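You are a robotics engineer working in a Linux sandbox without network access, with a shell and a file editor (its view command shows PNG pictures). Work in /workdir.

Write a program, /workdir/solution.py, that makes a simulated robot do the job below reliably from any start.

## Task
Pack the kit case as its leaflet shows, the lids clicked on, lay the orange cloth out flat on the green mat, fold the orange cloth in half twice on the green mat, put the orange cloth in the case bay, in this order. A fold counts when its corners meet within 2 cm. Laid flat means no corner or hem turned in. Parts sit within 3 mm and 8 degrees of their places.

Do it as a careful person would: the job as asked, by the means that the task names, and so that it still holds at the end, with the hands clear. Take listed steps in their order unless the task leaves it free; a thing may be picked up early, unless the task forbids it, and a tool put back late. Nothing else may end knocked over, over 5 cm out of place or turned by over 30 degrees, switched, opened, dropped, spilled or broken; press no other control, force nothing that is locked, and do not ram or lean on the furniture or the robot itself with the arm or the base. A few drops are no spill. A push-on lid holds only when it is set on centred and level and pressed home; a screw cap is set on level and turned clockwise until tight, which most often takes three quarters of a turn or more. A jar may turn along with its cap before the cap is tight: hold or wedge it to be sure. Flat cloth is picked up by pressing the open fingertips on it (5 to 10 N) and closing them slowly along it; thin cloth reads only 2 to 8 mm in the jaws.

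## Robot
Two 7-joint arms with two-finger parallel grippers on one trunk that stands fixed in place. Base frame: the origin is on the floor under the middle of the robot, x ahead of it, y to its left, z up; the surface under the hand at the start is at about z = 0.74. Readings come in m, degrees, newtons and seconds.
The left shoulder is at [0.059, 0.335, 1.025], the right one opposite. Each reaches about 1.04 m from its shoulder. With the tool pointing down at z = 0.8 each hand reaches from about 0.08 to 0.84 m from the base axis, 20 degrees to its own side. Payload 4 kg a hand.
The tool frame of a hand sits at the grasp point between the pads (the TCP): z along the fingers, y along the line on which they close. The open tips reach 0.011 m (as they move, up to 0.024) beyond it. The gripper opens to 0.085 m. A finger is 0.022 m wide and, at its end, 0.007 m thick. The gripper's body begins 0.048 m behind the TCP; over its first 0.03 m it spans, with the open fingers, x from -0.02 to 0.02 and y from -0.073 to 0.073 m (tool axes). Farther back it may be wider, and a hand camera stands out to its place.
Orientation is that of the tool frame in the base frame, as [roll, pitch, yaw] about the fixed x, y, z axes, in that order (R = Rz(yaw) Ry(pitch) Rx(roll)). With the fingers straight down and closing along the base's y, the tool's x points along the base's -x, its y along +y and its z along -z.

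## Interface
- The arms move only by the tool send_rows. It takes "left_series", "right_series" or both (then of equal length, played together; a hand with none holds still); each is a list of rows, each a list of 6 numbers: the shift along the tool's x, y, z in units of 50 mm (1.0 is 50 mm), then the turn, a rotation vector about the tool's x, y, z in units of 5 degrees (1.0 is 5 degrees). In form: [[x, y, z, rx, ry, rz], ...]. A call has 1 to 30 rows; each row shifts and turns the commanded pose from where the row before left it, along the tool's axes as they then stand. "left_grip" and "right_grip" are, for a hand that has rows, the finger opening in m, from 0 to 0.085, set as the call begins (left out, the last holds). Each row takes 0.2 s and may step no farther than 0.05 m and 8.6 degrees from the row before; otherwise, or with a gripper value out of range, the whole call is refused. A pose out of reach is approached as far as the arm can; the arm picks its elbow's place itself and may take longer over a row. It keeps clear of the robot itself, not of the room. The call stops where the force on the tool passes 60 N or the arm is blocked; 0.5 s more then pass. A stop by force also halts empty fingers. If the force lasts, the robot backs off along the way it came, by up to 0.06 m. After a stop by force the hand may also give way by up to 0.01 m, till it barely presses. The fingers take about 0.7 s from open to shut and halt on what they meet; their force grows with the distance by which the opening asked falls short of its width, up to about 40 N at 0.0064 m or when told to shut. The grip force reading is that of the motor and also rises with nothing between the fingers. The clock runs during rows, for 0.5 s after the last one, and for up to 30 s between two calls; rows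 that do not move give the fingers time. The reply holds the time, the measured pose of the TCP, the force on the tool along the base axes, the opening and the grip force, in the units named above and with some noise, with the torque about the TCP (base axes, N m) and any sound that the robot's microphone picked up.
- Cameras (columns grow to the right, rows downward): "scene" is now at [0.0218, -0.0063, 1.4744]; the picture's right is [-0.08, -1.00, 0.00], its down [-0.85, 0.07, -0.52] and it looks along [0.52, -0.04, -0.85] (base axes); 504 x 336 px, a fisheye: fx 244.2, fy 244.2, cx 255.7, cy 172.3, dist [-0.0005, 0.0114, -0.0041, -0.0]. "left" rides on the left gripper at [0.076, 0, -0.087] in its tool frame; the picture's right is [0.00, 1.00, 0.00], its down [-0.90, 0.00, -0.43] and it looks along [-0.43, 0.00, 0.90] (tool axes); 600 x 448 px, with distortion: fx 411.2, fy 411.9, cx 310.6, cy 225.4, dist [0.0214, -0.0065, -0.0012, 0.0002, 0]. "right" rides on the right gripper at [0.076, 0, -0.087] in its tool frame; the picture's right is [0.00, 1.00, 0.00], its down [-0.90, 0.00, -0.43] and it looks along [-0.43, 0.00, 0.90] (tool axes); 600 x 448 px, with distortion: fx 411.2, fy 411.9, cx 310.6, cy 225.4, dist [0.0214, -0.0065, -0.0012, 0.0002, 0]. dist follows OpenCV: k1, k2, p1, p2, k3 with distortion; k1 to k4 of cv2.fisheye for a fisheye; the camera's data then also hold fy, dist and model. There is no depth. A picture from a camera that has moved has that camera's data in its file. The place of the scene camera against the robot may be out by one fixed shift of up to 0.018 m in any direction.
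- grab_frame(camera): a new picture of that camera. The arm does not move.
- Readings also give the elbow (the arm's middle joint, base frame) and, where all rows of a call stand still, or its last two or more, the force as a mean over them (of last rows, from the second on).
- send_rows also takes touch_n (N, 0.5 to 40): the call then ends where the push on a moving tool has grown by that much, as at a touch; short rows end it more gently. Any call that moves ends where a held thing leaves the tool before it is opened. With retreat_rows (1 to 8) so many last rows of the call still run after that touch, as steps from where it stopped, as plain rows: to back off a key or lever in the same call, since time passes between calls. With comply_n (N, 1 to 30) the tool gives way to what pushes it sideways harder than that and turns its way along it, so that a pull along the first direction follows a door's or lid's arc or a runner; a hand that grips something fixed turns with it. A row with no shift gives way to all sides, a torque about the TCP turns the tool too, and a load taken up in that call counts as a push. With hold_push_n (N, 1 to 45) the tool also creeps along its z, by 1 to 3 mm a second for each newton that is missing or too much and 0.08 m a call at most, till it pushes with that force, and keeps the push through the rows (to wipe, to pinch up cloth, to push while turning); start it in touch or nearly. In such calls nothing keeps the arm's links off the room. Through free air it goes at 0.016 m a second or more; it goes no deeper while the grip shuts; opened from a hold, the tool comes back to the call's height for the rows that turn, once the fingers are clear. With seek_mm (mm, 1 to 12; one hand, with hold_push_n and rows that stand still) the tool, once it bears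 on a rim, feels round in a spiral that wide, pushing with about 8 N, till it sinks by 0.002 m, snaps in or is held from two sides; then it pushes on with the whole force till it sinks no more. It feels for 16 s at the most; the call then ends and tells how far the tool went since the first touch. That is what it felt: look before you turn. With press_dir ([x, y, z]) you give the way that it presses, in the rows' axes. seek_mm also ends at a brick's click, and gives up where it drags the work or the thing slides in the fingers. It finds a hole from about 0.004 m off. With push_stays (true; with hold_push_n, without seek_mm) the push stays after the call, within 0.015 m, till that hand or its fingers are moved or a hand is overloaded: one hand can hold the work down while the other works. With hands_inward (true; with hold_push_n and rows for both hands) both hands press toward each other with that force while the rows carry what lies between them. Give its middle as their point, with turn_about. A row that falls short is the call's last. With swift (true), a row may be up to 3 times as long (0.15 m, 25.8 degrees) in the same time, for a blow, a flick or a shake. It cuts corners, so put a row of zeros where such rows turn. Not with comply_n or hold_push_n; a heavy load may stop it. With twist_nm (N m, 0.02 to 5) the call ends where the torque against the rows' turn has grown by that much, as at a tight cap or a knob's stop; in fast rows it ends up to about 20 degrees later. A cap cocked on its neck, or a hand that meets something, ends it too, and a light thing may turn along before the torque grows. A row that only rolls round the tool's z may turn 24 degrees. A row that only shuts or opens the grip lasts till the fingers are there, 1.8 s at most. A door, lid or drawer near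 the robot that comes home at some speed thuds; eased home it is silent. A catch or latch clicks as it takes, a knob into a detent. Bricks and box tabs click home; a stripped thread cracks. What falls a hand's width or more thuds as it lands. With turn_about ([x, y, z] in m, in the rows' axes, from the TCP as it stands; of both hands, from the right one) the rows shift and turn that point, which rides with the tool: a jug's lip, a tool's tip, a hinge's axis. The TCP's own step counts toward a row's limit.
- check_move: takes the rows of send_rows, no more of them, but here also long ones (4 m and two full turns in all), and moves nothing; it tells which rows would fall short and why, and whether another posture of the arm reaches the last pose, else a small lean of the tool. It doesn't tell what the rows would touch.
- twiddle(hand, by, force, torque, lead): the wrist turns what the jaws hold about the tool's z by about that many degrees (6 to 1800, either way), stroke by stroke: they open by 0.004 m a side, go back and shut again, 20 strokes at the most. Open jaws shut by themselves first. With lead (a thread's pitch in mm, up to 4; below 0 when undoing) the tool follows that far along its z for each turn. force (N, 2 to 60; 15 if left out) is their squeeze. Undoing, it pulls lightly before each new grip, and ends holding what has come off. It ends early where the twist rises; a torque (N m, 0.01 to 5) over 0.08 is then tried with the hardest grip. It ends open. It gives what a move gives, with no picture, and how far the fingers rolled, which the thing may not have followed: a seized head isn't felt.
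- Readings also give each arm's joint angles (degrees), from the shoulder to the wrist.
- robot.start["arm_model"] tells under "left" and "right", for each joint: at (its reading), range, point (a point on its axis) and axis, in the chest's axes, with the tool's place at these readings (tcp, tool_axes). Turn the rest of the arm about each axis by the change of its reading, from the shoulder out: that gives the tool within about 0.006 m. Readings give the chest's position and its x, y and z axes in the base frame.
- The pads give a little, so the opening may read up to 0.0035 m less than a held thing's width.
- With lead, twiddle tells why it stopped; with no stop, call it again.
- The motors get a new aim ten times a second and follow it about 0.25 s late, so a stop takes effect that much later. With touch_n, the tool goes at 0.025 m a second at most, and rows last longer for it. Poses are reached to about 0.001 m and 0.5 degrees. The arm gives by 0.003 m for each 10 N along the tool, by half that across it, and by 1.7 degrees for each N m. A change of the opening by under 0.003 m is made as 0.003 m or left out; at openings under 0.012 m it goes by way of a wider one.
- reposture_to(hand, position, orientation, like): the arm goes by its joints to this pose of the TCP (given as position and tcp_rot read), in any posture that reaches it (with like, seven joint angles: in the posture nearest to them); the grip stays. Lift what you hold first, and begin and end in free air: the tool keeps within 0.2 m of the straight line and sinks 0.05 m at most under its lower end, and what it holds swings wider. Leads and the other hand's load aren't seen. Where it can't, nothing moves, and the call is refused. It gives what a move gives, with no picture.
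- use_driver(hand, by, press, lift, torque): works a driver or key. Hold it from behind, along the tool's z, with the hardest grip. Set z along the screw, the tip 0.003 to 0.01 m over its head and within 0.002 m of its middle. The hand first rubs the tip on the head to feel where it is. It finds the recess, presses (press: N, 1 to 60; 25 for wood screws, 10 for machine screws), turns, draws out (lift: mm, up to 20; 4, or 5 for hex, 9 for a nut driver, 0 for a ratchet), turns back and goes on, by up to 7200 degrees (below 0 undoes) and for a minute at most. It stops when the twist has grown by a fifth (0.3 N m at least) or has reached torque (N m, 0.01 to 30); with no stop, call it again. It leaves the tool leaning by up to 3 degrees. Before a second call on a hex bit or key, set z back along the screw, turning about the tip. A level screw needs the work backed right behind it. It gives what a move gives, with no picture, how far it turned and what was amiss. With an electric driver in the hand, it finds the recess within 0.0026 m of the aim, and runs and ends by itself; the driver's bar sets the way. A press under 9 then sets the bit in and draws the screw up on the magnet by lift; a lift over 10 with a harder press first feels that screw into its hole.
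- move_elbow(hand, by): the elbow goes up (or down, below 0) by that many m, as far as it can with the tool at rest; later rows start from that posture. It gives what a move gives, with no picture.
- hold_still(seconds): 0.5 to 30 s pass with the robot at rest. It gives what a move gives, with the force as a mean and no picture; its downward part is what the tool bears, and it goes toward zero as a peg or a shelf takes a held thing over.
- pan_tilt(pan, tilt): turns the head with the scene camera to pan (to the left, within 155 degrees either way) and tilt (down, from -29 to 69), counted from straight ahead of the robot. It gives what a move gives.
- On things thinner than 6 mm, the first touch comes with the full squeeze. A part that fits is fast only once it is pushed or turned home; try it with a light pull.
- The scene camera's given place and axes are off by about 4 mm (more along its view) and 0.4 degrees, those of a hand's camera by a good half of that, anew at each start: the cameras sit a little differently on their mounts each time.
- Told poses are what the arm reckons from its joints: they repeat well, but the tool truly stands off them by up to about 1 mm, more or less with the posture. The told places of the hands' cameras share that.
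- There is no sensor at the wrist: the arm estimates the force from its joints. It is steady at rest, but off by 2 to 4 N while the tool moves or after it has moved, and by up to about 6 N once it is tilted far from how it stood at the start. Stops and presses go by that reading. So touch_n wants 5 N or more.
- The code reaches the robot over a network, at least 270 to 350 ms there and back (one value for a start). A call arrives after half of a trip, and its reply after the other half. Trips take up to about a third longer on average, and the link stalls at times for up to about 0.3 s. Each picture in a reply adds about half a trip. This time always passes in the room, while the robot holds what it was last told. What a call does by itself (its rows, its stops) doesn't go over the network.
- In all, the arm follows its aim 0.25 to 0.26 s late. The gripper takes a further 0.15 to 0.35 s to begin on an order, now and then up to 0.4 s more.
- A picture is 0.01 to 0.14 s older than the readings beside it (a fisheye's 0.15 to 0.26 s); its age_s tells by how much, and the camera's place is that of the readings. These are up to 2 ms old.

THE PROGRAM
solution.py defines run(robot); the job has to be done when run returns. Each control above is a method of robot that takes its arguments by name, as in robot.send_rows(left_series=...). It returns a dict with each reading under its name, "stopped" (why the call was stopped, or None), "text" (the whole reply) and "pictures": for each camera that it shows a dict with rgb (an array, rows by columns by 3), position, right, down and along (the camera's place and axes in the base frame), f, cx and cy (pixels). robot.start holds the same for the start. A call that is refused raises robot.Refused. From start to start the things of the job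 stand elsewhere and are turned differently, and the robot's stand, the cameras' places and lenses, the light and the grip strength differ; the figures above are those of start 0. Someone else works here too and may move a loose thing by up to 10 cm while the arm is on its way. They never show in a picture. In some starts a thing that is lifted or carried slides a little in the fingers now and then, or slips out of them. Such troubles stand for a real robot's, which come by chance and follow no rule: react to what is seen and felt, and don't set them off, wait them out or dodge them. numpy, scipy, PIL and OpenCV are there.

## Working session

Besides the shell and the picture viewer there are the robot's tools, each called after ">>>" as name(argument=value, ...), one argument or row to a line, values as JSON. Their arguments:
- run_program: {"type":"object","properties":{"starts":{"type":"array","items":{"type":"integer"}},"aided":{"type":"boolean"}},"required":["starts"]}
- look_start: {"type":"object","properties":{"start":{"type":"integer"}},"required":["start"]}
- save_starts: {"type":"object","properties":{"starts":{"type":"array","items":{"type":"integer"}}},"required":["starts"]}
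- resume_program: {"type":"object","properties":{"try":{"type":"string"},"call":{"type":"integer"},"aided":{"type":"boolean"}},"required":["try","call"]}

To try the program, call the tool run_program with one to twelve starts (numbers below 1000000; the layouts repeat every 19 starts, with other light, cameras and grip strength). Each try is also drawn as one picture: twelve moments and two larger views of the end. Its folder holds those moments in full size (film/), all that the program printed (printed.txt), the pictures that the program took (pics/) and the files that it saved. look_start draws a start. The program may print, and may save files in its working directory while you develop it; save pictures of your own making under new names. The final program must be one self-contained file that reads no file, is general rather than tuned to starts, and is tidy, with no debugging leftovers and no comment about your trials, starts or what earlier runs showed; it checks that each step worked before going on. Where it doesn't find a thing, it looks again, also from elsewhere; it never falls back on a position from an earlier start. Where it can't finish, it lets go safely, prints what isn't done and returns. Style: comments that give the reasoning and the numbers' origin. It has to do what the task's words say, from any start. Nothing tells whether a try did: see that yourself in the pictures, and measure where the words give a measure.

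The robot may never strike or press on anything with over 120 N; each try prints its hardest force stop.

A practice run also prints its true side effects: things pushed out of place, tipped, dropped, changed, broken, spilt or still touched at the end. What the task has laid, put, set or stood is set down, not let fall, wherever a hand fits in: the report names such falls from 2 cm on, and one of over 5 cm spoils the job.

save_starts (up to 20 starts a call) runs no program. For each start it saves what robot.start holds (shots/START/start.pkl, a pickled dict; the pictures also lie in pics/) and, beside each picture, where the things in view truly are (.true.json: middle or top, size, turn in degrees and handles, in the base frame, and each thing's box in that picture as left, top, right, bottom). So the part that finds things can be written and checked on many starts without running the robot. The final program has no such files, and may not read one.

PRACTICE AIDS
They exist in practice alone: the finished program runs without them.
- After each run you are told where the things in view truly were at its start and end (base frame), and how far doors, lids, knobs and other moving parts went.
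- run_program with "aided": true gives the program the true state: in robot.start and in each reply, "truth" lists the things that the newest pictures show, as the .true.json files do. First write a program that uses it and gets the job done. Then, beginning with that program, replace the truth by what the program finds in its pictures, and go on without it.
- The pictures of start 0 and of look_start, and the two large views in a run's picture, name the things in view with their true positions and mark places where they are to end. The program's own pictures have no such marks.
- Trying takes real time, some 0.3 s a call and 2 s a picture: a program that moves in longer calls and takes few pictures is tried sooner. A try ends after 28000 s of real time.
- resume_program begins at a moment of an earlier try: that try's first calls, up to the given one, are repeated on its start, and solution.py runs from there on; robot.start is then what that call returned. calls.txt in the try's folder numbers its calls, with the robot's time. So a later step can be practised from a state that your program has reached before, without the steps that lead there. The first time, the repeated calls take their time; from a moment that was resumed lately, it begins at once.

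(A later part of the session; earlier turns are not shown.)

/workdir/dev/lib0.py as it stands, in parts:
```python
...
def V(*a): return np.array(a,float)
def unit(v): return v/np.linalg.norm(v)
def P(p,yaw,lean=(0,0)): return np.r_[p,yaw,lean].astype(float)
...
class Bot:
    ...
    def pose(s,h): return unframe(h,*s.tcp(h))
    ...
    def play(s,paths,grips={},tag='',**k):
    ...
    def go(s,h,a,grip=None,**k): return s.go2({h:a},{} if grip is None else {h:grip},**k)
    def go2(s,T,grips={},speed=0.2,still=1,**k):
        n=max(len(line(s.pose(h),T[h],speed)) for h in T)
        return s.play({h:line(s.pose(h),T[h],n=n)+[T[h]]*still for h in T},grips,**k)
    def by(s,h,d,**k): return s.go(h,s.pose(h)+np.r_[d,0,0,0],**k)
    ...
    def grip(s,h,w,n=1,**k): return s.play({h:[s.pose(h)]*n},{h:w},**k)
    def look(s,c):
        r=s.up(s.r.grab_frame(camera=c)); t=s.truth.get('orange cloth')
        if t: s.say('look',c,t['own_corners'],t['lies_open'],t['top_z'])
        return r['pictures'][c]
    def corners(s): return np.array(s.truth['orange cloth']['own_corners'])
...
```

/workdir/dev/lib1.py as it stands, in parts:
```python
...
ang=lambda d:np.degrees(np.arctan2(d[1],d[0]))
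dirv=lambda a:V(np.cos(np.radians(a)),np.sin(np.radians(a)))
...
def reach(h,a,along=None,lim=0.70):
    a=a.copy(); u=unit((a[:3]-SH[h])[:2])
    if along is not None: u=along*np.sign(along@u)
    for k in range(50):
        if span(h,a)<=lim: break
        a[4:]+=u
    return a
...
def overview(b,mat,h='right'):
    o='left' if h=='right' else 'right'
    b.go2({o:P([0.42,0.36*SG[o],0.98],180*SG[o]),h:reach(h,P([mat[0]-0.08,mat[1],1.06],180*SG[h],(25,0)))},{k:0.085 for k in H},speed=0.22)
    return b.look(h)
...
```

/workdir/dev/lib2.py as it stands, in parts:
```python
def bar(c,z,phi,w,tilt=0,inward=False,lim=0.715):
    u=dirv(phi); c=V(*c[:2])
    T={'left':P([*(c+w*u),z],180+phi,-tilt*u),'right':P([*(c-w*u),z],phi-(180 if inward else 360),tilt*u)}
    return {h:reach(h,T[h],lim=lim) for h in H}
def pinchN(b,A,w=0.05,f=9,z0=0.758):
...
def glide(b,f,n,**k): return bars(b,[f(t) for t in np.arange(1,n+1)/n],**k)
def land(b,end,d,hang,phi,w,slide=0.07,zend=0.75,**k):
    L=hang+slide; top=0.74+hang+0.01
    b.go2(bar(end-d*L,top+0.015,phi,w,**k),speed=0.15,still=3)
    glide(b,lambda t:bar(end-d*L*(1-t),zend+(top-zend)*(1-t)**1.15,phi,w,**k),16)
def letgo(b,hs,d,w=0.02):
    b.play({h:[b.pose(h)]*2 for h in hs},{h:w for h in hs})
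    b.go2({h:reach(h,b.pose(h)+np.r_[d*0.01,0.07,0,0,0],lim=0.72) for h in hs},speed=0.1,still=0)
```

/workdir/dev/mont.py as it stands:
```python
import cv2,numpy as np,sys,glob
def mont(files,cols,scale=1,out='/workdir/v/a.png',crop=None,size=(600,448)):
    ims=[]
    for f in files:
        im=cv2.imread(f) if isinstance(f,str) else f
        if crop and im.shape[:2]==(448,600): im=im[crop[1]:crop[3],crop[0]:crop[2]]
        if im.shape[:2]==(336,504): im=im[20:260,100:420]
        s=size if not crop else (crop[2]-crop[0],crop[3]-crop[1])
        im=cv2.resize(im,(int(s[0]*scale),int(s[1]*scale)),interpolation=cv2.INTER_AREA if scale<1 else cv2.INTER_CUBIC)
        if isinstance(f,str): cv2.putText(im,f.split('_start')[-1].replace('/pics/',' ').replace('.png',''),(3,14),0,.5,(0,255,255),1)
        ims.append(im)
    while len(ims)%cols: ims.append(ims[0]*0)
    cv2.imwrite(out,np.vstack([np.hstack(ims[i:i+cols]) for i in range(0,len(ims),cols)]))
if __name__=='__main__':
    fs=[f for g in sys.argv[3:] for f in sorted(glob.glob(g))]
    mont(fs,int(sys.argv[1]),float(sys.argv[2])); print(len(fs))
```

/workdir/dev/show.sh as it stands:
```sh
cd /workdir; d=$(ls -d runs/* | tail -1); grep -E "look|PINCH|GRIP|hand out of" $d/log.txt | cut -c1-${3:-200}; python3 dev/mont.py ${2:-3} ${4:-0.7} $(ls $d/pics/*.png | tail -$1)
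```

>>> resume_program(
  try="008_start5",
  call=72,
  aided=true,
)

```text
start 5: the program ran to its end; ended at 182 s after 20 calls; force stops 0; side effects: none; picture: runs/014_start5/film.png
truly, at the start (base frame, m): red parts pot middle [0.583, 0.152, 0.761], turned -104.0 degrees; yellow parts pot middle [0.534, 0.376, 0.761], turned -85.0 degrees; blue parts pot middle [0.524, 0.077, 0.761], turned -17.0 degrees; dark pusher middle [0.479, 0.346, 0.768], turned 2.0 degrees; red pot lid middle [0.492, 0.286, 0.748], turned -84.0 degrees; yellow pot lid middle [0.511, 0.185, 0.748], turned -67.0 degrees; blue pot lid middle [0.573, 0.296, 0.748], turned 71.0 degrees; orange cloth middle [0.77, -0.131, 0.759], its own corners [[0.653, -0.098, 0.761], [0.715, -0.222, 0.741], [0.755, -0.194, 0.741], [0.842, -0.07, 0.741]], 27% lying open; green mat top [0.685, -0.115, 0.74], turned -90.0 degrees; case bay top [0.771, 0.25, 0.746], turned -90.0 degrees; black lock pack middle [0.645, 0.52, 0.748], turned -86.0 degrees; kit case middle [0.745, 0.25, 0.755], turned -90.0 degrees; red lock pack middle [0.755, 0.52, 0.748], turned -93.0 degrees; brown mailer right inner wall middle [0.705, 0.621, 0.741], turned to 0.0 degrees (shut 90.0, open 0.0); brown mailer right wall top middle [0.705, 0.655, 0.741], turned to 0.0 degrees (shut 90.0, open 0.0); brown mailer right front ear middle [0.618, 0.7, 0.741], turned to -0.0 degrees (shut 90.0, open 0.0)
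truly, at the end (base frame, m): red parts pot middle [0.583, 0.152, 0.761], turned -104.0 degrees; yellow parts pot middle [0.534, 0.376, 0.761], turned -85.0 degrees; blue parts pot middle [0.731, 0.32, 0.767], turned -100.0 degrees; dark pusher middle [0.479, 0.346, 0.768], turned 2.0 degrees; red pot lid middle [0.492, 0.286, 0.748], turned -84.0 degrees; yellow pot lid middle [0.511, 0.185, 0.748], turned -67.0 degrees; blue pot lid middle [0.573, 0.296, 0.748], turned 71.0 degrees; orange cloth middle [0.616, -0.095, 0.742], its own corners [[0.764, -0.139, 0.741], [0.518, -0.205, 0.752], [0.516, -0.206, 0.758], [0.76, -0.142, 0.753]], 51% lying open; green mat top [0.685, -0.115, 0.74], turned -90.0 degrees; case bay top [0.771, 0.25, 0.746], turned -90.0 degrees; black lock pack middle [0.645, 0.52, 0.748], turned -86.0 degrees; kit case middle [0.745, 0.25, 0.755], turned -90.0 degrees
truly, parts that move: brown mailer right inner wall turns from 90 (shut) to 0 (open) degrees: 0 at the start, 0 to 0 on the way, 0 at the end; brown mailer right wall top turns from 90 (shut) to 0 (open) degrees: 0 at the start, 0 to 0 on the way, 0 at the end; brown mailer right front ear turns from 90 (shut) to 0 (open) degrees: -0 at the start, -0 to -0 on the way, -0 at the end
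```

```bash
sh /workdir/dev/show.sh 3 3 260 0.7; tail -1 /workdir/runs/014*/calls.txt
```

```text
look right [[0.491, 0.016, 0.745], [0.49, -0.236, 0.741], [0.842, -0.237, 0.742], [0.84, 0.016, 0.751]] 0.99 0.751
PINCH l [ 6.663e-01 -4.000e-04  7.414e-01] [270.   0.   0.] F [-0.1, 0.2, 7.2] w 0.0073 0.7 q [30, 68, 5, 39, -5, 71, -116] t 156.6 27 
PINCH r [ 0.6676 -0.2202  0.7418] [-90.   0.   0.] F [-0.4, -1.7, 7.2] w 0.008 0.5 q [4, 58, -12, 66, 12, 56, 72] t 156.6 27 
PINCH l [ 6.669e-01 -2.000e-04  7.411e-01] [270.   0.   0.] F [-0.5, 0.8, 6.0] w 0.0025 16.2 q [30, 69, 5, 39, -4, 71, -116] t 158.6 34 
PINCH r [ 0.6678 -0.2203  0.7416] [-90.   0.   0.] F [0.2, -1.6, 6.6] w 0.0027 13.1 q [4, 58, -12, 66, 12, 56, 72] t 158.6 34 
GRIP l [0.6654 0.0013 0.7504] [270.  -0.   1.] F [0.7, -1.1, -0.5] w 0.0025 16.2 q [30, 68, 5, 39, -4, 72, -116] t 160.1 38 
GRIP r [ 0.6655 -0.221   0.7518] [-90.  -0.   0.] F [0.9, -1.6, -0.9] w 0.0027 12.9 q [4, 57, -12, 65, 12, 57, 72] t 160.1 38 
look scene [[0.787, -0.218, 0.796], [0.549, -0.294, 0.791], [0.544, -0.299, 0.79], [0.791, -0.234, 0.798]] 0.09 0.967
look right [[0.764, -0.139, 0.741], [0.518, -0.205, 0.752], [0.516, -0.206, 0.758], [0.76, -0.142, 0.753]] 0.49 0.764
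look right [[0.764, -0.139, 0.741], [0.518, -0.205, 0.752], [0.516, -0.206, 0.758], [0.76, -0.142, 0.753]] 0.51 0.758
3
92 181.6 s grab_frame
```

View /workdir/v/a.png

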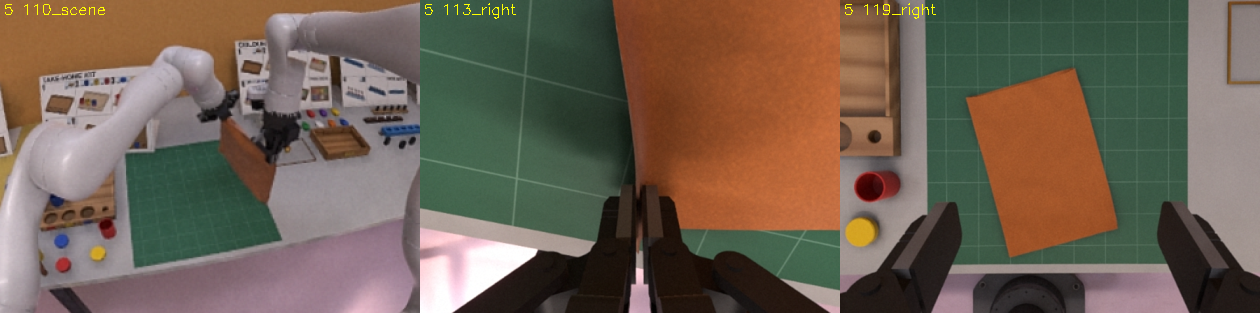

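```bash
cd /workdir/dev; cat > x11.py <<'EOF'
def run(robot):
    b=Bot(robot); b.look('right'); mat=V(*b.truth['green mat']['top']); edge=mat[0]-0.245
    C=b.corners(); e=(C[0]+C[3]-C[1]-C[2])[:2]; phi=ang(e)+90; c=C.mean(0)[:2]+dirv(phi)*0.0875; w=0.0875-0.02
    b.go2(bar(c,0.92,phi,w+0.04,10),speed=0.22,still=0)
    pinchN(b,bar(c,0.74,phi,w,10),w=0.05,f=9); b.look('left'); b.look('right')
    b.go2(bar(c,0.90,phi,w,10),speed=0.15,still=0); b.look('scene')
    p2=90; d=dirv(0); end=V(edge+0.27,mat[1]+0.05); c1=end-d*0.19
    glide(b,lambda t:bar(c+(c1-c)*t,0.90,phi+(p2-phi)*t,w,10),8)
    land(b,end,d,0.127,p2,w,slide=0.06,zend=0.753,tilt=10); b.look('right')
    letgo(b,H,d)
    b.go2(bar(end,0.92,p2,w+0.1),speed=0.22,still=0)
    overview(b,mat)
EOF
cat lib0.py lib1.py lib2.py x11.py > ../solution.py
```

```text
(no output)
```

>>> resume_program(
  try="014_start5",
  call=92,
  aided=true,
)

```text
start 5: the program ran to its end; ended at 227 s after 22 calls; force stops 0; side effects: none; picture: runs/015_start5/film.png
truly, at the start (base frame, m): red parts pot middle [0.583, 0.152, 0.761], turned -104.0 degrees; yellow parts pot middle [0.534, 0.376, 0.761], turned -85.0 degrees; blue parts pot middle [0.524, 0.077, 0.761], turned -17.0 degrees; dark pusher middle [0.479, 0.346, 0.768], turned 2.0 degrees; red pot lid middle [0.492, 0.286, 0.748], turned -84.0 degrees; yellow pot lid middle [0.511, 0.185, 0.748], turned -67.0 degrees; blue pot lid middle [0.573, 0.296, 0.748], turned 71.0 degrees; orange cloth middle [0.77, -0.131, 0.759], its own corners [[0.653, -0.098, 0.761], [0.715, -0.222, 0.741], [0.755, -0.194, 0.741], [0.842, -0.07, 0.741]], 27% lying open; green mat top [0.685, -0.115, 0.74], turned -90.0 degrees; case bay top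 [0.771, 0.25, 0.746], turned -90.0 degrees; black lock pack middle [0.645, 0.52, 0.748], turned -86.0 degrees; kit case middle [0.745, 0.25, 0.755], turned -90.0 degrees; red lock pack middle [0.755, 0.52, 0.748], turned -93.0 degrees; brown mailer right inner wall middle [0.705, 0.621, 0.741], turned to 0.0 degrees (shut 90.0, open 0.0); brown mailer right wall top middle [0.705, 0.655, 0.741], turned to 0.0 degrees (shut 90.0, open 0.0); brown mailer right front ear middle [0.618, 0.7, 0.741], turned to -0.0 degrees (shut 90.0, open 0.0)
truly, at the end (base frame, m): red parts pot middle [0.583, 0.152, 0.761], turned -104.0 degrees; yellow parts pot middle [0.534, 0.376, 0.761], turned -85.0 degrees; blue parts pot middle [0.731, 0.32, 0.767], turned -100.0 degrees; dark pusher middle [0.479, 0.346, 0.768], turned 2.0 degrees; red pot lid middle [0.492, 0.286, 0.748], turned -84.0 degrees; yellow pot lid middle [0.511, 0.185, 0.748], turned -67.0 degrees; blue pot lid middle [0.573, 0.296, 0.748], turned 71.0 degrees; orange cloth middle [0.664, -0.07, 0.745], its own corners [[0.603, -0.152, 0.742], [0.599, -0.149, 0.752], [0.6, -0.149, 0.757], [0.631, -0.141, 0.741]], 25% lying open; green mat top [0.685, -0.115, 0.74], turned -90.0 degrees; case bay top [0.771, 0.25, 0.746], turned -90.0 degrees; black lock pack middle [0.645, 0.52, 0.748], turned -86.0 degrees; kit case middle [0.745, 0.25, 0.755], turned -90.0 degrees
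truly, parts that move: brown mailer right inner wall turns from 90 (shut) to 0 (open) degrees: 0 at the start, 0 to 0 on the way, 0 at the end; brown mailer right wall top turns from 90 (shut) to 0 (open) degrees: 0 at the start, 0 to 0 on the way, 0 at the end; brown mailer right front ear turns from 90 (shut) to 0 (open) degrees: -0 at the start, -0 to -0 on the way, -0 at the end
```

```bash
sh /workdir/dev/show.sh 5 3 260 0.7; tail -1 /workdir/runs/015*/calls.txt
```

```text
look right [[0.764, -0.139, 0.741], [0.518, -0.205, 0.752], [0.516, -0.206, 0.758], [0.76, -0.142, 0.753]] 0.51 0.758
PINCH l [ 0.6014 -0.0255  0.7433] [285.   3. -10.] F [1.1, -0.4, 8.8] w 0.008 3.1 q [31, 56, 4, 70, -14, 46, -125] t 196.8 36 
PINCH r [ 0.6365 -0.1522  0.7447] [-255.   -2.   10.] F [1.3, -3.5, 9.1] w 0.0115 7.8 q [18, 56, 14, 70, -25, 56, -70] t 196.8 36 
PINCH l [ 0.6013 -0.0256  0.7433] [285.   3. -10.] F [1.1, -0.4, 8.8] w 0.008 3.2 q [31, 56, 4, 70, -14, 46, -125] t 202.9 58 
PINCH r [ 0.6371 -0.1525  0.7456] [-255.   -2.   10.] F [1.4, -3.0, 10.2] w 0.0088 19.7 q [18, 56, 13, 71, -26, 56, -69] t 202.9 58 
GRIP l [ 0.6001 -0.0241  0.7501] [285.   3. -10.] F [1.0, 0.2, 0.4] w 0.0027 16.3 q [31, 55, 4, 70, -14, 47, -125] t 204.9 68 
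GRIP r [ 0.6346 -0.1532  0.7539] [-255.   -2.   10.] F [1.8, -2.6, 1.1] w 0.006 14.4 q [18, 55, 14, 70, -25, 57, -70] t 204.9 68 
look left [[0.741, -0.151, 0.741], [0.537, -0.2, 0.752], [0.534, -0.199, 0.757], [0.737, -0.152, 0.753]] 0.44 0.769
look right [[0.741, -0.151, 0.741], [0.537, -0.2, 0.752], [0.534, -0.199, 0.757], [0.737, -0.152, 0.753]] 0.44 0.769
look scene [[0.644, -0.172, 0.786], [0.622, -0.171, 0.786], [0.62, -0.174, 0.789], [0.66, -0.167, 0.794]] 0.08 0.916
look right [[0.603, -0.152, 0.742], [0.598, -0.149, 0.751], [0.6, -0.149, 0.756], [0.631, -0.141, 0.741]] 0.23 0.769
look right [[0.603, -0.152, 0.742], [0.599, -0.149, 0.752], [0.6, -0.149, 0.757], [0.631, -0.141, 0.741]] 0.25 0.767
5
114 226.7 s grab_frame
```

View /workdir/v/a.png

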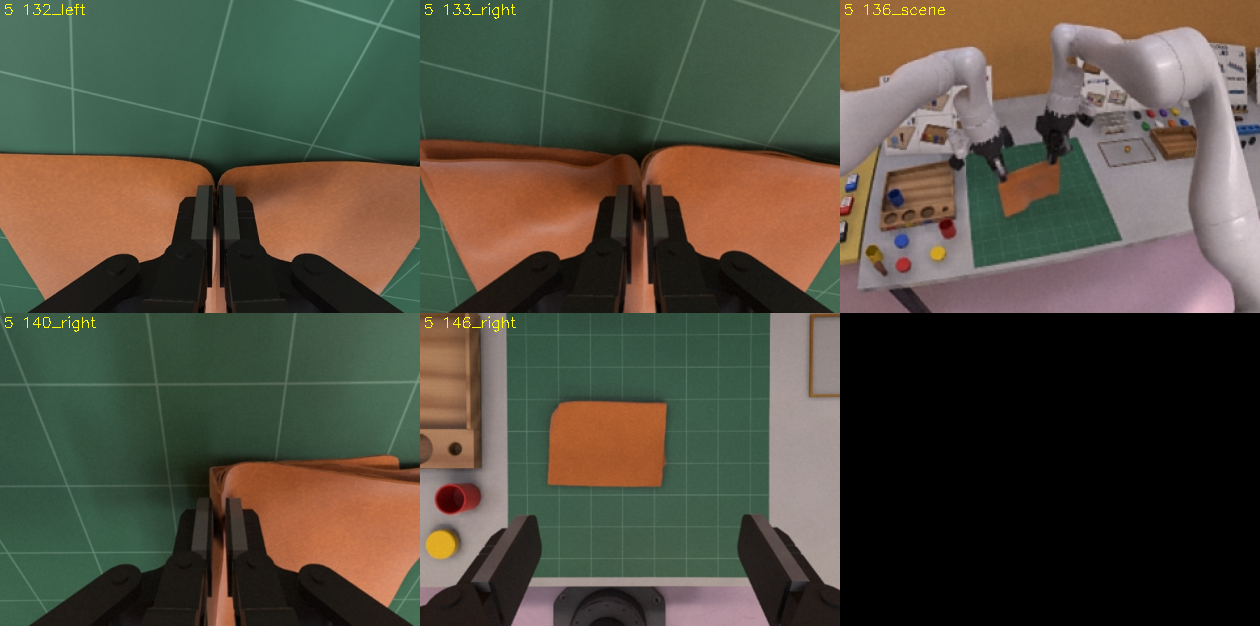

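```bash
cd /workdir/dev
cat >> lib2.py <<'EOF'
def over_edge(b,edge,y,hang,w,end,zend=0.75,**k):
    b.go2(bar(V(edge-0.045,y),0.76+hang,90,w,**k),speed=0.18,still=0)
    b.go2(bar(V(edge-0.04,y),0.79,90,w,**k),speed=0.15,still=0)
    b.go2(bar(V(edge+0.03,y),0.775,90,w,**k),speed=0.12,still=0)
    b.go2(bar(V(end-0.02,y),0.765,90,w,**k),speed=0.12,still=0)
    b.go2(bar(V(end,y),zend,90,w,**k),speed=0.1)
EOF
cat > x11.py <<'EOF'
def run(robot):
    b=Bot(robot); b.look('right'); mat=V(*b.truth['green mat']['top']); edge=mat[0]-0.245
    C=b.corners(); e=(C[0]+C[3]-C[1]-C[2])[:2]; phi=ang(e)+90; c=C.mean(0)[:2]+dirv(phi)*0.0875; w=0.0875-0.02
    b.go2(bar(c,0.92,phi,w+0.04,10),speed=0.22,still=0)
    pinchN(b,bar(c,0.74,phi,w,10),w=0.05,f=7)
    b.go2(bar(c,0.90,phi,w,10),speed=0.15,still=0); b.look('scene')
    over_edge(b,edge,mat[1]+0.06,0.127,w,edge+0.21,0.753,tilt=10); b.look('right')
    letgo(b,H,dirv(0))
    b.go2(bar(V(edge+0.2,mat[1]+0.06),0.92,90,w+0.1),speed=0.22,still=0)
    overview(b,mat)
EOF
cat lib0.py lib1.py lib2.py x11.py > ../solution.py
```

```text
(no output)
```

>>> resume_program(
  try="014_start5",
  call=92,
  aided=true,
)

```text
start 5: the program ran to its end; ended at 222 s after 22 calls; force stops 0; side effects: none; picture: runs/016_start5/film.png
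truly, at the start (base frame, m): red parts pot middle [0.583, 0.152, 0.761], turned -104.0 degrees; yellow parts pot middle [0.534, 0.376, 0.761], turned -85.0 degrees; blue parts pot middle [0.524, 0.077, 0.761], turned -17.0 degrees; dark pusher middle [0.479, 0.346, 0.768], turned 2.0 degrees; red pot lid middle [0.492, 0.286, 0.748], turned -84.0 degrees; yellow pot lid middle [0.511, 0.185, 0.748], turned -67.0 degrees; blue pot lid middle [0.573, 0.296, 0.748], turned 71.0 degrees; orange cloth middle [0.77, -0.131, 0.759], its own corners [[0.653, -0.098, 0.761], [0.715, -0.222, 0.741], [0.755, -0.194, 0.741], [0.842, -0.07, 0.741]], 27% lying open; green mat top [0.685, -0.115, 0.74], turned -90.0 degrees; case bay top [0.771, 0.25, 0.746], turned -90.0 degrees; black lock pack middle [0.645, 0.52, 0.748], turned -86.0 degrees; kit case middle [0.745, 0.25, 0.755], turned -90.0 degrees; red lock pack middle [0.755, 0.52, 0.748], turned -93.0 degrees; brown mailer right inner wall middle [0.705, 0.621, 0.741], turned to 0.0 degrees (shut 90.0, open 0.0); brown mailer right wall top middle [0.705, 0.655, 0.741], turned to 0.0 degrees (shut 90.0, open 0.0); brown mailer right front ear middle [0.618, 0.7, 0.741], turned to -0.0 degrees (shut 90.0, open 0.0)
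truly, at the end (base frame, m): red parts pot middle [0.583, 0.152, 0.761], turned -104.0 degrees; yellow parts pot middle [0.534, 0.376, 0.761], turned -85.0 degrees; blue parts pot middle [0.731, 0.32, 0.767], turned -100.0 degrees; dark pusher middle [0.479, 0.346, 0.768], turned 2.0 degrees; red pot lid middle [0.492, 0.286, 0.748], turned -84.0 degrees; yellow pot lid middle [0.511, 0.185, 0.748], turned -67.0 degrees; blue pot lid middle [0.573, 0.296, 0.748], turned 71.0 degrees; orange cloth middle [0.604, -0.06, 0.745], its own corners [[0.542, -0.134, 0.741], [0.54, -0.142, 0.755], [0.542, -0.142, 0.759], [0.556, -0.143, 0.741]], 26% lying open; green mat top [0.685, -0.115, 0.74], turned -90.0 degrees; case bay top [0.771, 0.25, 0.746], turned -90.0 degrees; black lock pack middle [0.645, 0.52, 0.748], turned -86.0 degrees; kit case middle [0.745, 0.25, 0.755], turned -90.0 degrees
truly, parts that move: brown mailer right inner wall turns from 90 (shut) to 0 (open) degrees: 0 at the start, 0 to 0 on the way, 0 at the end; brown mailer right wall top turns from 90 (shut) to 0 (open) degrees: 0 at the start, 0 to 0 on the way, 0 at the end; brown mailer right front ear turns from 90 (shut) to 0 (open) degrees: -0 at the start, -0 to -0 on the way, -0 at the end
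```

```bash
sh /workdir/dev/show.sh 3 3 260 0.7; tail -1 /workdir/runs/016*/calls.txt
```

```text
look right [[0.764, -0.139, 0.741], [0.518, -0.205, 0.752], [0.516, -0.206, 0.758], [0.76, -0.142, 0.753]] 0.51 0.758
PINCH l [ 0.6015 -0.0259  0.7432] [285.   3. -10.] F [0.5, -1.8, 6.6] w 0.0107 5.4 q [31, 56, 3, 69, -14, 47, -124] t 196.3 43 
PINCH r [ 0.6364 -0.1531  0.7448] [-255.   -2.   10.] F [2.1, -3.6, 6.5] w 0.0115 8.7 q [18, 56, 14, 71, -26, 56, -70] t 196.3 43 
PINCH l [ 0.6016 -0.0257  0.7432] [285.   3. -10.] F [1.6, 0.2, 5.4] w 0.0045 19.6 q [31, 56, 4, 69, -14, 47, -125] t 198.5 60 
PINCH r [ 0.6356 -0.1529  0.7447] [-255.   -2.   10.] F [0.2, -4.3, 7.4] w 0.0047 19.7 q [18, 56, 14, 70, -26, 57, -70] t 198.5 60 
GRIP l [ 0.6003 -0.0237  0.7522] [285.   2. -10.] F [2.0, -1.2, -0.5] w 0.004 20.0 q [31, 55, 4, 69, -14, 48, -125] t 200.1 73 
GRIP r [ 0.6341 -0.153   0.754 ] [-255.   -3.   10.] F [-0.2, -0.9, 0.2] w 0.0047 20.1 q [18, 55, 14, 70, -26, 58, -70] t 200.1 73 
look scene [[0.644, -0.163, 0.786], [0.627, -0.174, 0.787], [0.625, -0.174, 0.792], [0.659, -0.163, 0.802]] 0.07 0.919
look right [[0.542, -0.134, 0.741], [0.54, -0.143, 0.754], [0.542, -0.143, 0.759], [0.556, -0.143, 0.741]] 0.24 0.771
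look right [[0.542, -0.134, 0.741], [0.54, -0.142, 0.755], [0.542, -0.142, 0.759], [0.556, -0.143, 0.741]] 0.26 0.764
3
114 222.1 s grab_frame
```

View /workdir/v/a.png

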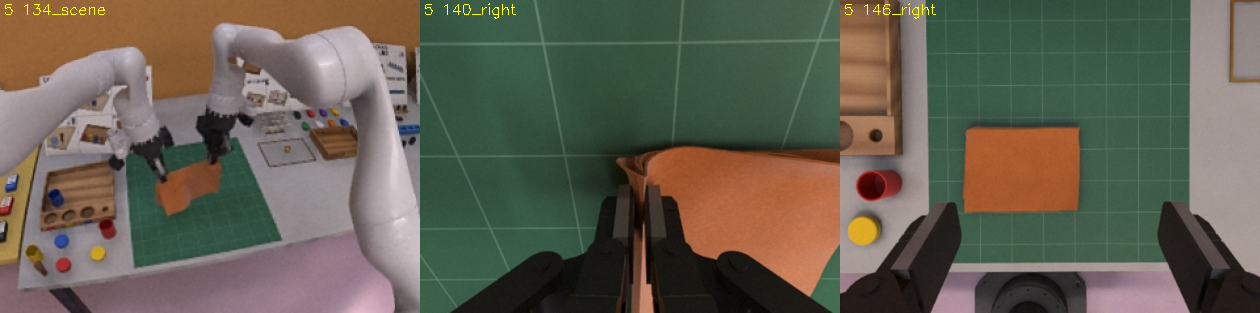

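```bash
cd /workdir/dev
cat > x12.py <<'EOF'
def run(robot):
    b=Bot(robot); b.look('right'); b.look('scene'); bay=V(*b.truth['case bay']['top'])
    C=b.corners(); p=V(C[:,0].min()+0.063,C[:,1].mean()+0.175-0.032)
    b.go('right',P([0.42,-0.35,1.0],-180),still=0)
    pinchN(b,{'left':P([*p,0.74],180)},w=0.05,f=8,z0=0.764); b.look('left')
    b.go('left',P([*p,0.93],180),speed=0.15); b.look('scene')
    at=lambda y,z:reach('left',P([bay[0],y,z],180),lim=0.72)
    y0=bay[1]-0.15; y1=bay[1]+0.07
    b.go('left',at(y0,0.94),speed=0.15); b.look('scene')
    b.play({'left':[at(y0+(y1-y0)*t,0.762+0.16*(1-t)**1.1) for t in np.arange(1,17)/16]+[at(y1,0.756)]}); b.look('scene'); b.look('left')
    b.grip('left',0.035,n=2); b.by('left',[0,0,0.08]); b.look('left')
    b.go('left',reach('left',P([bay[0]-0.08,bay[1],0.95],180,(25,0))),grip=0.085); b.look('left')
EOF
cat lib0.py lib1.py lib2.py x12.py > ../solution.py
cat > x13.py <<'EOF'
def run(robot):
    b=Bot(robot); b.look('right'); C=b.corners()
    b.go('right',P([0.42,-0.35,1.0],-180),still=0)
    c=C[3,:2]; d=unit(V(1,1))
    a=reach('left',P([*(c-d*0.04),0.80],225),lim=0.72); b.go('left',a,grip=0.0); b.look('left')
    a[2]=0.7455; b.go('left',a,speed=0.08)
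    a[:2]=c-d*0.012; b.go('left',a,speed=0.03)
    b.play({'left':[b.pose('left')]*12},hold_push_n=25,tag='PINCH')
    b.by('left',[0,0,0.06]); b.look('left'); b.look('left')
EOF
```

```text
(no output)
```

>>> resume_program(
  try="016_start5",
  call=114,
  aided=true,
)

```text
start 5: the program ran to its end; ended at 259 s after 22 calls; force stops 0; side effects: none; picture: runs/017_start5/film.png
truly, at the start (base frame, m): red parts pot middle [0.583, 0.152, 0.761], turned -104.0 degrees; yellow parts pot middle [0.534, 0.376, 0.761], turned -85.0 degrees; blue parts pot middle [0.524, 0.077, 0.761], turned -17.0 degrees; dark pusher middle [0.479, 0.346, 0.768], turned 2.0 degrees; red pot lid middle [0.492, 0.286, 0.748], turned -84.0 degrees; yellow pot lid middle [0.511, 0.185, 0.748], turned -67.0 degrees; blue pot lid middle [0.573, 0.296, 0.748], turned 71.0 degrees; orange cloth middle [0.77, -0.131, 0.759], its own corners [[0.653, -0.098, 0.761], [0.715, -0.222, 0.741], [0.755, -0.194, 0.741], [0.842, -0.07, 0.741]], 27% lying open; green mat top [0.685, -0.115, 0.74], turned -90.0 degrees; case bay top [0.771, 0.25, 0.746], turned -90.0 degrees; black lock pack middle [0.645, 0.52, 0.748], turned -86.0 degrees; kit case middle [0.745, 0.25, 0.755], turned -90.0 degrees; red lock pack middle [0.755, 0.52, 0.748], turned -93.0 degrees; brown mailer right inner wall middle [0.705, 0.621, 0.741], turned to 0.0 degrees (shut 90.0, open 0.0); brown mailer right wall top middle [0.705, 0.655, 0.741], turned to 0.0 degrees (shut 90.0, open 0.0); brown mailer right front ear middle [0.618, 0.7, 0.741], turned to -0.0 degrees (shut 90.0, open 0.0)
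truly, at the end (base frame, m): red parts pot middle [0.583, 0.152, 0.761], turned -104.0 degrees; yellow parts pot middle [0.534, 0.376, 0.761], turned -85.0 degrees; blue parts pot middle [0.725, 0.338, 0.767], turned -87.0 degrees; dark pusher middle [0.479, 0.346, 0.768], turned 2.0 degrees; red pot lid middle [0.492, 0.286, 0.748], turned -84.0 degrees; yellow pot lid middle [0.511, 0.185, 0.748], turned -67.0 degrees; blue pot lid middle [0.573, 0.296, 0.748], turned 71.0 degrees; orange cloth middle [0.783, 0.233, 0.761], its own corners [[0.812, 0.11, 0.766], [0.722, 0.185, 0.751], [0.704, 0.199, 0.754], [0.772, 0.109, 0.765]], 29% lying open; green mat top [0.685, -0.115, 0.74], turned -90.0 degrees; case bay top [0.771, 0.25, 0.746], turned -90.0 degrees; kit case middle [0.745, 0.25, 0.755], turned -90.0 degrees; black lock pack middle [0.645, 0.52, 0.748], turned -86.0 degrees; red lock pack middle [0.755, 0.52, 0.748], turned -93.0 degrees; kit leaflet middle [1.032, 0.172, 0.873], turned -102.0 degrees; blue lock pack middle [0.865, 0.52, 0.748], turned -88.0 degrees; brown mailer right inner wall middle [0.705, 0.621, 0.741], turned to 0.0 degrees (shut 90.0, open 0.0)
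truly, parts that move: brown mailer right inner wall turns from 90 (shut) to 0 (open) degrees: 0 at the start, 0 to 0 on the way, 0 at the end; brown mailer right wall top turns from 90 (shut) to 0 (open) degrees: 0 at the start, 0 to 0 on the way, 0 at the end; brown mailer right front ear turns from 90 (shut) to 0 (open) degrees: -0 at the start, -0 to -0 on the way, -0 at the end
```

```bash
sh /workdir/dev/show.sh 7 4 260 0.55; cd /workdir/dev; cat lib0.py lib1.py lib2.py x13.py > ../solution.py
```

```text
look right [[0.542, -0.134, 0.741], [0.54, -0.142, 0.755], [0.542, -0.142, 0.759], [0.556, -0.143, 0.741]] 0.26 0.764
look scene [[0.542, -0.134, 0.741], [0.54, -0.142, 0.755], [0.542, -0.142, 0.759], [0.556, -0.143, 0.741]] 0.26 0.764
PINCH l [6.054e-01 3.000e-04 7.428e-01] [180.   1.  -0.] F [1.2, -1.0, 7.4] w 0.0115 6.2 q [26, 60, -10, 60, 10, 59, -36] t 236.7 28 
PINCH l [6.052e-01 4.000e-04 7.428e-01] [180.   0.  -1.] F [-1.0, -0.2, 6.0] w 0.0045 19.9 q [26, 60, -10, 60, 10, 59, -36] t 239.0 39 
GRIP l [0.6034 0.0022 0.7504] [180.  -0.   0.] F [0.5, 1.8, -1.9] w 0.004 20.0 q [26, 60, -10, 59, 10, 61, -36] t 240.4 46 
look left [[0.543, -0.124, 0.741], [0.537, -0.126, 0.755], [0.535, -0.12, 0.756], [0.557, -0.133, 0.741]] 0.25 0.769
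look scene [[0.608, -0.022, 0.741], [0.55, -0.005, 0.796], [0.536, -0.007, 0.807], [0.617, -0.036, 0.741]] 0.11 0.947
look scene [[0.809, 0.054, 0.741], [0.742, 0.11, 0.798], [0.729, 0.105, 0.806], [0.807, 0.039, 0.746]] 0.12 0.957
look scene [[0.812, 0.11, 0.767], [0.722, 0.186, 0.752], [0.704, 0.199, 0.755], [0.772, 0.11, 0.763]] 0.29 0.786
look left [[0.812, 0.11, 0.767], [0.722, 0.186, 0.752], [0.704, 0.199, 0.755], [0.772, 0.109, 0.763]] 0.29 0.786
look left [[0.812, 0.11, 0.766], [0.722, 0.185, 0.751], [0.704, 0.199, 0.754], [0.772, 0.109, 0.765]] 0.29 0.787
look left [[0.812, 0.11, 0.766], [0.722, 0.185, 0.751], [0.704, 0.199, 0.754], [0.772, 0.109, 0.765]] 0.29 0.787
7
```

View /workdir/v/a.png

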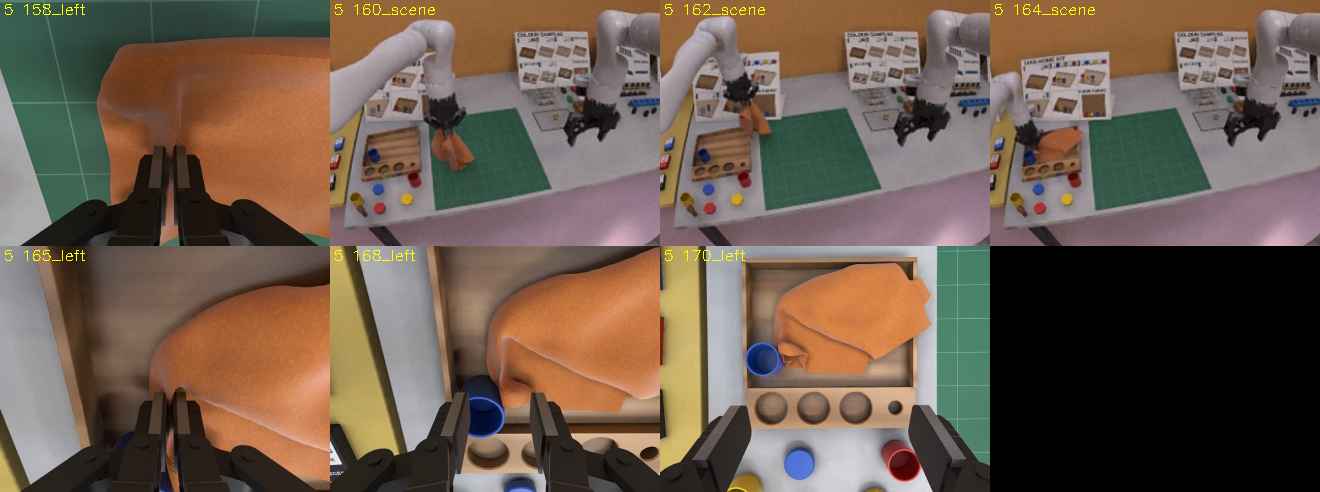

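>>> resume_program(
  try="008_start5",
  call=72,
  aided=true,
)

```text
start 5: the program ran to its end; ended at 160 s after 10 calls; force stops 0; side effects: none; picture: runs/018_start5/film.png
truly, at the start (base frame, m): red parts pot middle [0.583, 0.152, 0.761], turned -104.0 degrees; yellow parts pot middle [0.534, 0.376, 0.761], turned -85.0 degrees; blue parts pot middle [0.524, 0.077, 0.761], turned -17.0 degrees; dark pusher middle [0.479, 0.346, 0.768], turned 2.0 degrees; red pot lid middle [0.492, 0.286, 0.748], turned -84.0 degrees; yellow pot lid middle [0.511, 0.185, 0.748], turned -67.0 degrees; blue pot lid middle [0.573, 0.296, 0.748], turned 71.0 degrees; orange cloth middle [0.77, -0.131, 0.759], its own corners [[0.653, -0.098, 0.761], [0.715, -0.222, 0.741], [0.755, -0.194, 0.741], [0.842, -0.07, 0.741]], 27% lying open; green mat top [0.685, -0.115, 0.74], turned -90.0 degrees; case bay top [0.771, 0.25, 0.746], turned -90.0 degrees; black lock pack middle [0.645, 0.52, 0.748], turned -86.0 degrees; kit case middle [0.745, 0.25, 0.755], turned -90.0 degrees; red lock pack middle [0.755, 0.52, 0.748], turned -93.0 degrees; brown mailer right inner wall middle [0.705, 0.621, 0.741], turned to 0.0 degrees (shut 90.0, open 0.0); brown mailer right wall top middle [0.705, 0.655, 0.741], turned to 0.0 degrees (shut 90.0, open 0.0); brown mailer right front ear middle [0.618, 0.7, 0.741], turned to -0.0 degrees (shut 90.0, open 0.0)
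truly, at the end (base frame, m): red parts pot middle [0.583, 0.152, 0.761], turned -104.0 degrees; yellow parts pot middle [0.534, 0.376, 0.761], turned -85.0 degrees; dark pusher middle [0.479, 0.346, 0.768], turned 2.0 degrees; red pot lid middle [0.492, 0.286, 0.748], turned -84.0 degrees; yellow pot lid middle [0.511, 0.185, 0.748], turned -67.0 degrees; blue pot lid middle [0.573, 0.296, 0.748], turned 71.0 degrees; orange cloth middle [0.674, -0.111, 0.741], its own corners [[0.506, 0.027, 0.744], [0.493, -0.226, 0.741], [0.844, -0.244, 0.742], [0.857, 0.009, 0.744]], 100% lying open; green mat top [0.685, -0.115, 0.74], turned -90.0 degrees; kit leaflet middle [1.032, 0.172, 0.873], turned -102.0 degrees; kit case middle [0.745, 0.25, 0.755], turned -90.0 degrees
truly, parts that move: brown mailer right inner wall turns from 90 (shut) to 0 (open) degrees: 0 at the start, 0 to 0 on the way, 0 at the end; brown mailer right wall top turns from 90 (shut) to 0 (open) degrees: 0 at the start, 0 to 0 on the way, 0 at the end; brown mailer right front ear turns from 90 (shut) to 0 (open) degrees: -0 at the start, -0 to -0 on the way, -0 at the end
```

```bash
sh /workdir/dev/show.sh 3 3 260 0.6
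```

```text
look right [[0.491, 0.016, 0.745], [0.49, -0.236, 0.741], [0.842, -0.237, 0.742], [0.84, 0.016, 0.751]] 0.99 0.751
look left [[0.491, 0.016, 0.745], [0.49, -0.236, 0.741], [0.842, -0.237, 0.742], [0.84, 0.016, 0.751]] 0.99 0.751
PINCH l [ 0.8494 -0.0011  0.7423] [225.  20.  -9.] F [-2.8, 3.8, 23.8] w 0.0 15.1 q [22, 85, 0, 6, -2, 66, -66] t 155.9 37 
look left [[0.506, 0.027, 0.744], [0.493, -0.226, 0.741], [0.844, -0.244, 0.742], [0.857, 0.009, 0.744]] 1.0 0.748
look left [[0.506, 0.027, 0.744], [0.493, -0.226, 0.741], [0.844, -0.244, 0.742], [0.857, 0.009, 0.744]] 1.0 0.748
3
```

View /workdir/v/a.png

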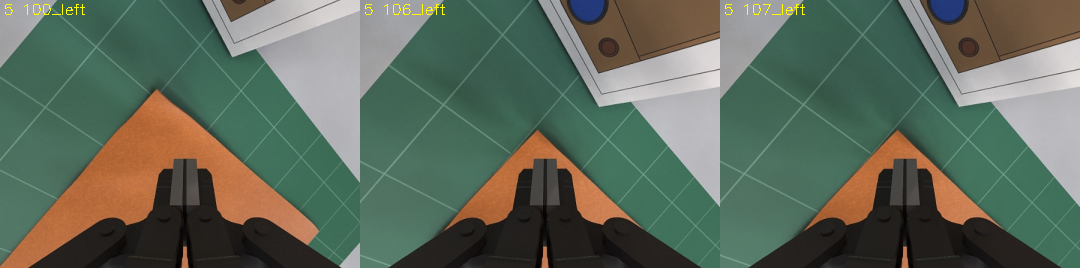

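```bash
cd /workdir/dev
cat > x14.py <<'EOF'
def run(robot):
    b=Bot(robot); b.look('right'); b.look('scene'); bay=V(*b.truth['case bay']['top'])
    b.go('left',P([0.70,0.3,0.9],180),grip=0.07);b.look('left');c=b.truth['blue parts pot']['centre']
    b.go('left',P([c[0],c[1],0.84],180));b.go('left',P([c[0],c[1],0.765],180));b.grip('left',0);b.by('left',[0,0,0.1]);b.go('left',P([0.6,0.42,0.86],180));b.go('left',P([0.6,0.42,0.762],180));b.grip('left',0.06);b.by('left',[0,0,0.15])
    b.look('right');C=b.corners(); xf=0.668; y=C[:,1].mean()+0.0875; w=0.0675
    def B(x,y,z,lx=0,lim=0.72):
        T=bar(V(x,y),z,90,w,10,lim=2)
        for h in H: T[h][4]+=lx
        return {h:reach(h,T[h],lim=lim) for h in H}
    b.go2(bar(V(xf,y),0.92,90,w+0.04,10),speed=0.22,still=0)
    bite,op=0.024,0.036
    pinchN(b,B(xf-bite+op/2,y,0.74,-3),w=op,f=7,z0=0.76); b.look('left'); b.look('right')
    b.go2(B(xf,y,0.96),speed=0.15,still=0); b.look('scene')
    x0=bay[0]-0.086+0.01; x1=bay[0]+0.086-0.035; y=bay[1]-0.01
    b.go2(B(x0,y,0.96),speed=0.15); b.look('scene')
    b.go2(B(x0,y,0.885),speed=0.1)
    glide(b,lambda t:B(x0+(x1-x0)*t,y,0.76+0.125*(1-t)**0.9),12); b.look('scene'); b.look('left')
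    letgo(b,H,dirv(0),w=0.025)
    b.go2({'right':P([0.5,-0.2,1.0],-180),'left':reach('left',P([bay[0]-0.08,bay[1],0.95],180,(25,0)))},{h:0.085 for h in H}); b.look('left')
EOF
cat lib0.py lib1.py lib2.py x14.py > ../solution.py
python3 - <<'EOF'
import json,cv2,numpy as np
f='/workdir/runs/016_start5/pics/146_right'
j=json.load(open(f+'.json'));im=cv2.imread(f+'.png').astype(int)
m=(im[...,2]>1.8*im[...,0])&(im[...,2]>1.4*im[...,1]);m[:,:170]=0;m[:,400:]=0
v,u=np.nonzero(m);f_=j['f']
d=np.array(j['along'])+((u-j['cx'])/f_)[:,None]*j['right']+((v-j['cy'])/f_)[:,None]*j['down']
p=np.array(j['position'])+d*((0.744-j['position'][2])/d[:,2])[:,None]
print(np.percentile(p[:,:2],[0.3,99.7],axis=0))
EOF
```

```text
[[ 0.53827574 -0.14732313]
 [ 0.66924982  0.03081884]]
```

>>> resume_program(
  try="016_start5",
  call=114,
  aided=true,
)

```text
start 5: the program ran to its end; ended at 285 s after 35 calls; force stops 0; side effects: none; picture: runs/019_start5/film.png
truly, at the start (base frame, m): red parts pot middle [0.583, 0.152, 0.761], turned -104.0 degrees; yellow parts pot middle [0.534, 0.376, 0.761], turned -85.0 degrees; blue parts pot middle [0.524, 0.077, 0.761], turned -17.0 degrees; dark pusher middle [0.479, 0.346, 0.768], turned 2.0 degrees; red pot lid middle [0.492, 0.286, 0.748], turned -84.0 degrees; yellow pot lid middle [0.511, 0.185, 0.748], turned -67.0 degrees; blue pot lid middle [0.573, 0.296, 0.748], turned 71.0 degrees; orange cloth middle [0.77, -0.131, 0.759], its own corners [[0.653, -0.098, 0.761], [0.715, -0.222, 0.741], [0.755, -0.194, 0.741], [0.842, -0.07, 0.741]], 27% lying open; green mat top [0.685, -0.115, 0.74], turned -90.0 degrees; case bay top [0.771, 0.25, 0.746], turned -90.0 degrees; black lock pack middle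 [0.645, 0.52, 0.748], turned -86.0 degrees; kit case middle [0.745, 0.25, 0.755], turned -90.0 degrees; red lock pack middle [0.755, 0.52, 0.748], turned -93.0 degrees; brown mailer right inner wall middle [0.705, 0.621, 0.741], turned to 0.0 degrees (shut 90.0, open 0.0); brown mailer right wall top middle [0.705, 0.655, 0.741], turned to 0.0 degrees (shut 90.0, open 0.0); brown mailer right front ear middle [0.618, 0.7, 0.741], turned to -0.0 degrees (shut 90.0, open 0.0)
truly, at the end (base frame, m): red parts pot middle [0.583, 0.152, 0.761], turned -104.0 degrees; yellow parts pot middle [0.534, 0.376, 0.761], turned -85.0 degrees; blue parts pot middle [0.601, 0.42, 0.761], turned -102.0 degrees; dark pusher middle [0.479, 0.346, 0.768], turned 2.0 degrees; red pot lid middle [0.492, 0.286, 0.748], turned -84.0 degrees; yellow pot lid middle [0.511, 0.185, 0.748], turned -67.0 degrees; blue pot lid middle [0.573, 0.296, 0.748], turned 71.0 degrees; orange cloth middle [0.773, 0.246, 0.762], its own corners [[0.719, 0.244, 0.747], [0.711, 0.259, 0.759], [0.72, 0.16, 0.749], [0.733, 0.16, 0.747]], 25% lying open; green mat top [0.685, -0.115, 0.74], turned -90.0 degrees; case bay top [0.771, 0.25, 0.746], turned -90.0 degrees; kit case middle [0.745, 0.25, 0.755], turned -90.0 degrees; black lock pack middle [0.645, 0.52, 0.748], turned -86.0 degrees; red lock pack middle [0.755, 0.52, 0.748], turned -93.0 degrees; kit leaflet middle [1.032, 0.172, 0.873], turned -102.0 degrees; blue lock pack middle [0.865, 0.52, 0.748], turned -88.0 degrees; brown mailer right inner wall middle [0.705, 0.621, 0.741], turned to 0.0 degrees (shut 90.0, open 0.0)
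truly, parts that move: brown mailer right inner wall turns from 90 (shut) to 0 (open) degrees: 0 at the start, 0 to 0 on the way, 0 at the end; brown mailer right wall top turns from 90 (shut) to 0 (open) degrees: 0 at the start, 0 to 0 on the way, 0 at the end; brown mailer right front ear turns from 90 (shut) to 0 (open) degrees: -0 at the start, -0 to -0 on the way, -0 at the end
```

```bash
sh /workdir/dev/show.sh 7 4 260 0.55
```

```text
look right [[0.542, -0.134, 0.741], [0.54, -0.142, 0.755], [0.542, -0.142, 0.759], [0.556, -0.143, 0.741]] 0.26 0.764
look scene [[0.542, -0.134, 0.741], [0.54, -0.142, 0.755], [0.542, -0.142, 0.759], [0.556, -0.143, 0.741]] 0.26 0.764
look left [[0.542, -0.134, 0.741], [0.54, -0.142, 0.755], [0.542, -0.142, 0.759], [0.556, -0.143, 0.741]] 0.26 0.764
look right [[0.542, -0.134, 0.741], [0.54, -0.142, 0.755], [0.542, -0.142, 0.759], [0.556, -0.143, 0.741]] 0.26 0.764
PINCH l [0.6623 0.0139 0.7431] [270.  -3. -10.] F [0.1, -0.6, 7.6] w 0.0095 2.0 q [24, 65, 5, 48, -16, 65, -105] t 254.9 52 
PINCH r [ 0.6632 -0.1205  0.7455] [-270.   -3.   10.] F [0.5, -3.2, 6.6] w 0.0095 2.7 q [20, 61, 15, 59, -27, 63, -89] t 254.9 52 
PINCH l [0.6628 0.0128 0.7431] [270.  -3. -10.] F [-0.7, -0.8, 7.6] w 0.0055 12.4 q [24, 65, 5, 48, -16, 65, -105] t 260.9 90 
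PINCH r [ 0.6631 -0.1205  0.7451] [-270.   -3.   10.] F [0.8, -3.1, 5.7] w 0.0027 7.2 q [20, 61, 15, 60, -27, 63, -89] t 260.9 90 
GRIP l [0.6624 0.0139 0.7521] [270.  -3. -10.] F [1.4, 0.8, -1.8] w 0.0045 19.6 q [24, 64, 5, 48, -16, 66, -105] t 262.9 104 
GRIP r [ 0.6625 -0.1201  0.7571] [-270.   -3.   10.] F [1.2, -3.8, -0.1] w 0.0027 6.7 q [20, 60, 16, 59, -27, 64, -89] t 262.9 104 
look left [[0.54, -0.127, 0.741], [0.538, -0.135, 0.755], [0.554, -0.142, 0.758], [0.554, -0.137, 0.741]] 0.26 0.769
look right [[0.54, -0.127, 0.741], [0.538, -0.135, 0.755], [0.554, -0.142, 0.758], [0.554, -0.137, 0.741]] 0.26 0.769
look scene [[0.682, -0.056, 0.788], [0.67, -0.035, 0.791], [0.648, -0.141, 0.849], [0.684, -0.141, 0.844]] 0.09 0.975
look scene [[0.72, 0.245, 0.785], [0.706, 0.262, 0.788], [0.67, 0.154, 0.851], [0.689, 0.156, 0.844]] 0.1 0.975
look scene [[0.719, 0.244, 0.747], [0.712, 0.259, 0.76], [0.722, 0.16, 0.75], [0.733, 0.161, 0.749]] 0.23 0.786
look left [[0.719, 0.244, 0.747], [0.711, 0.259, 0.76], [0.723, 0.16, 0.749], [0.733, 0.161, 0.748]] 0.23 0.786
look left [[0.719, 0.244, 0.747], [0.711, 0.259, 0.759], [0.72, 0.16, 0.749], [0.733, 0.16, 0.747]] 0.25 0.786
7
```

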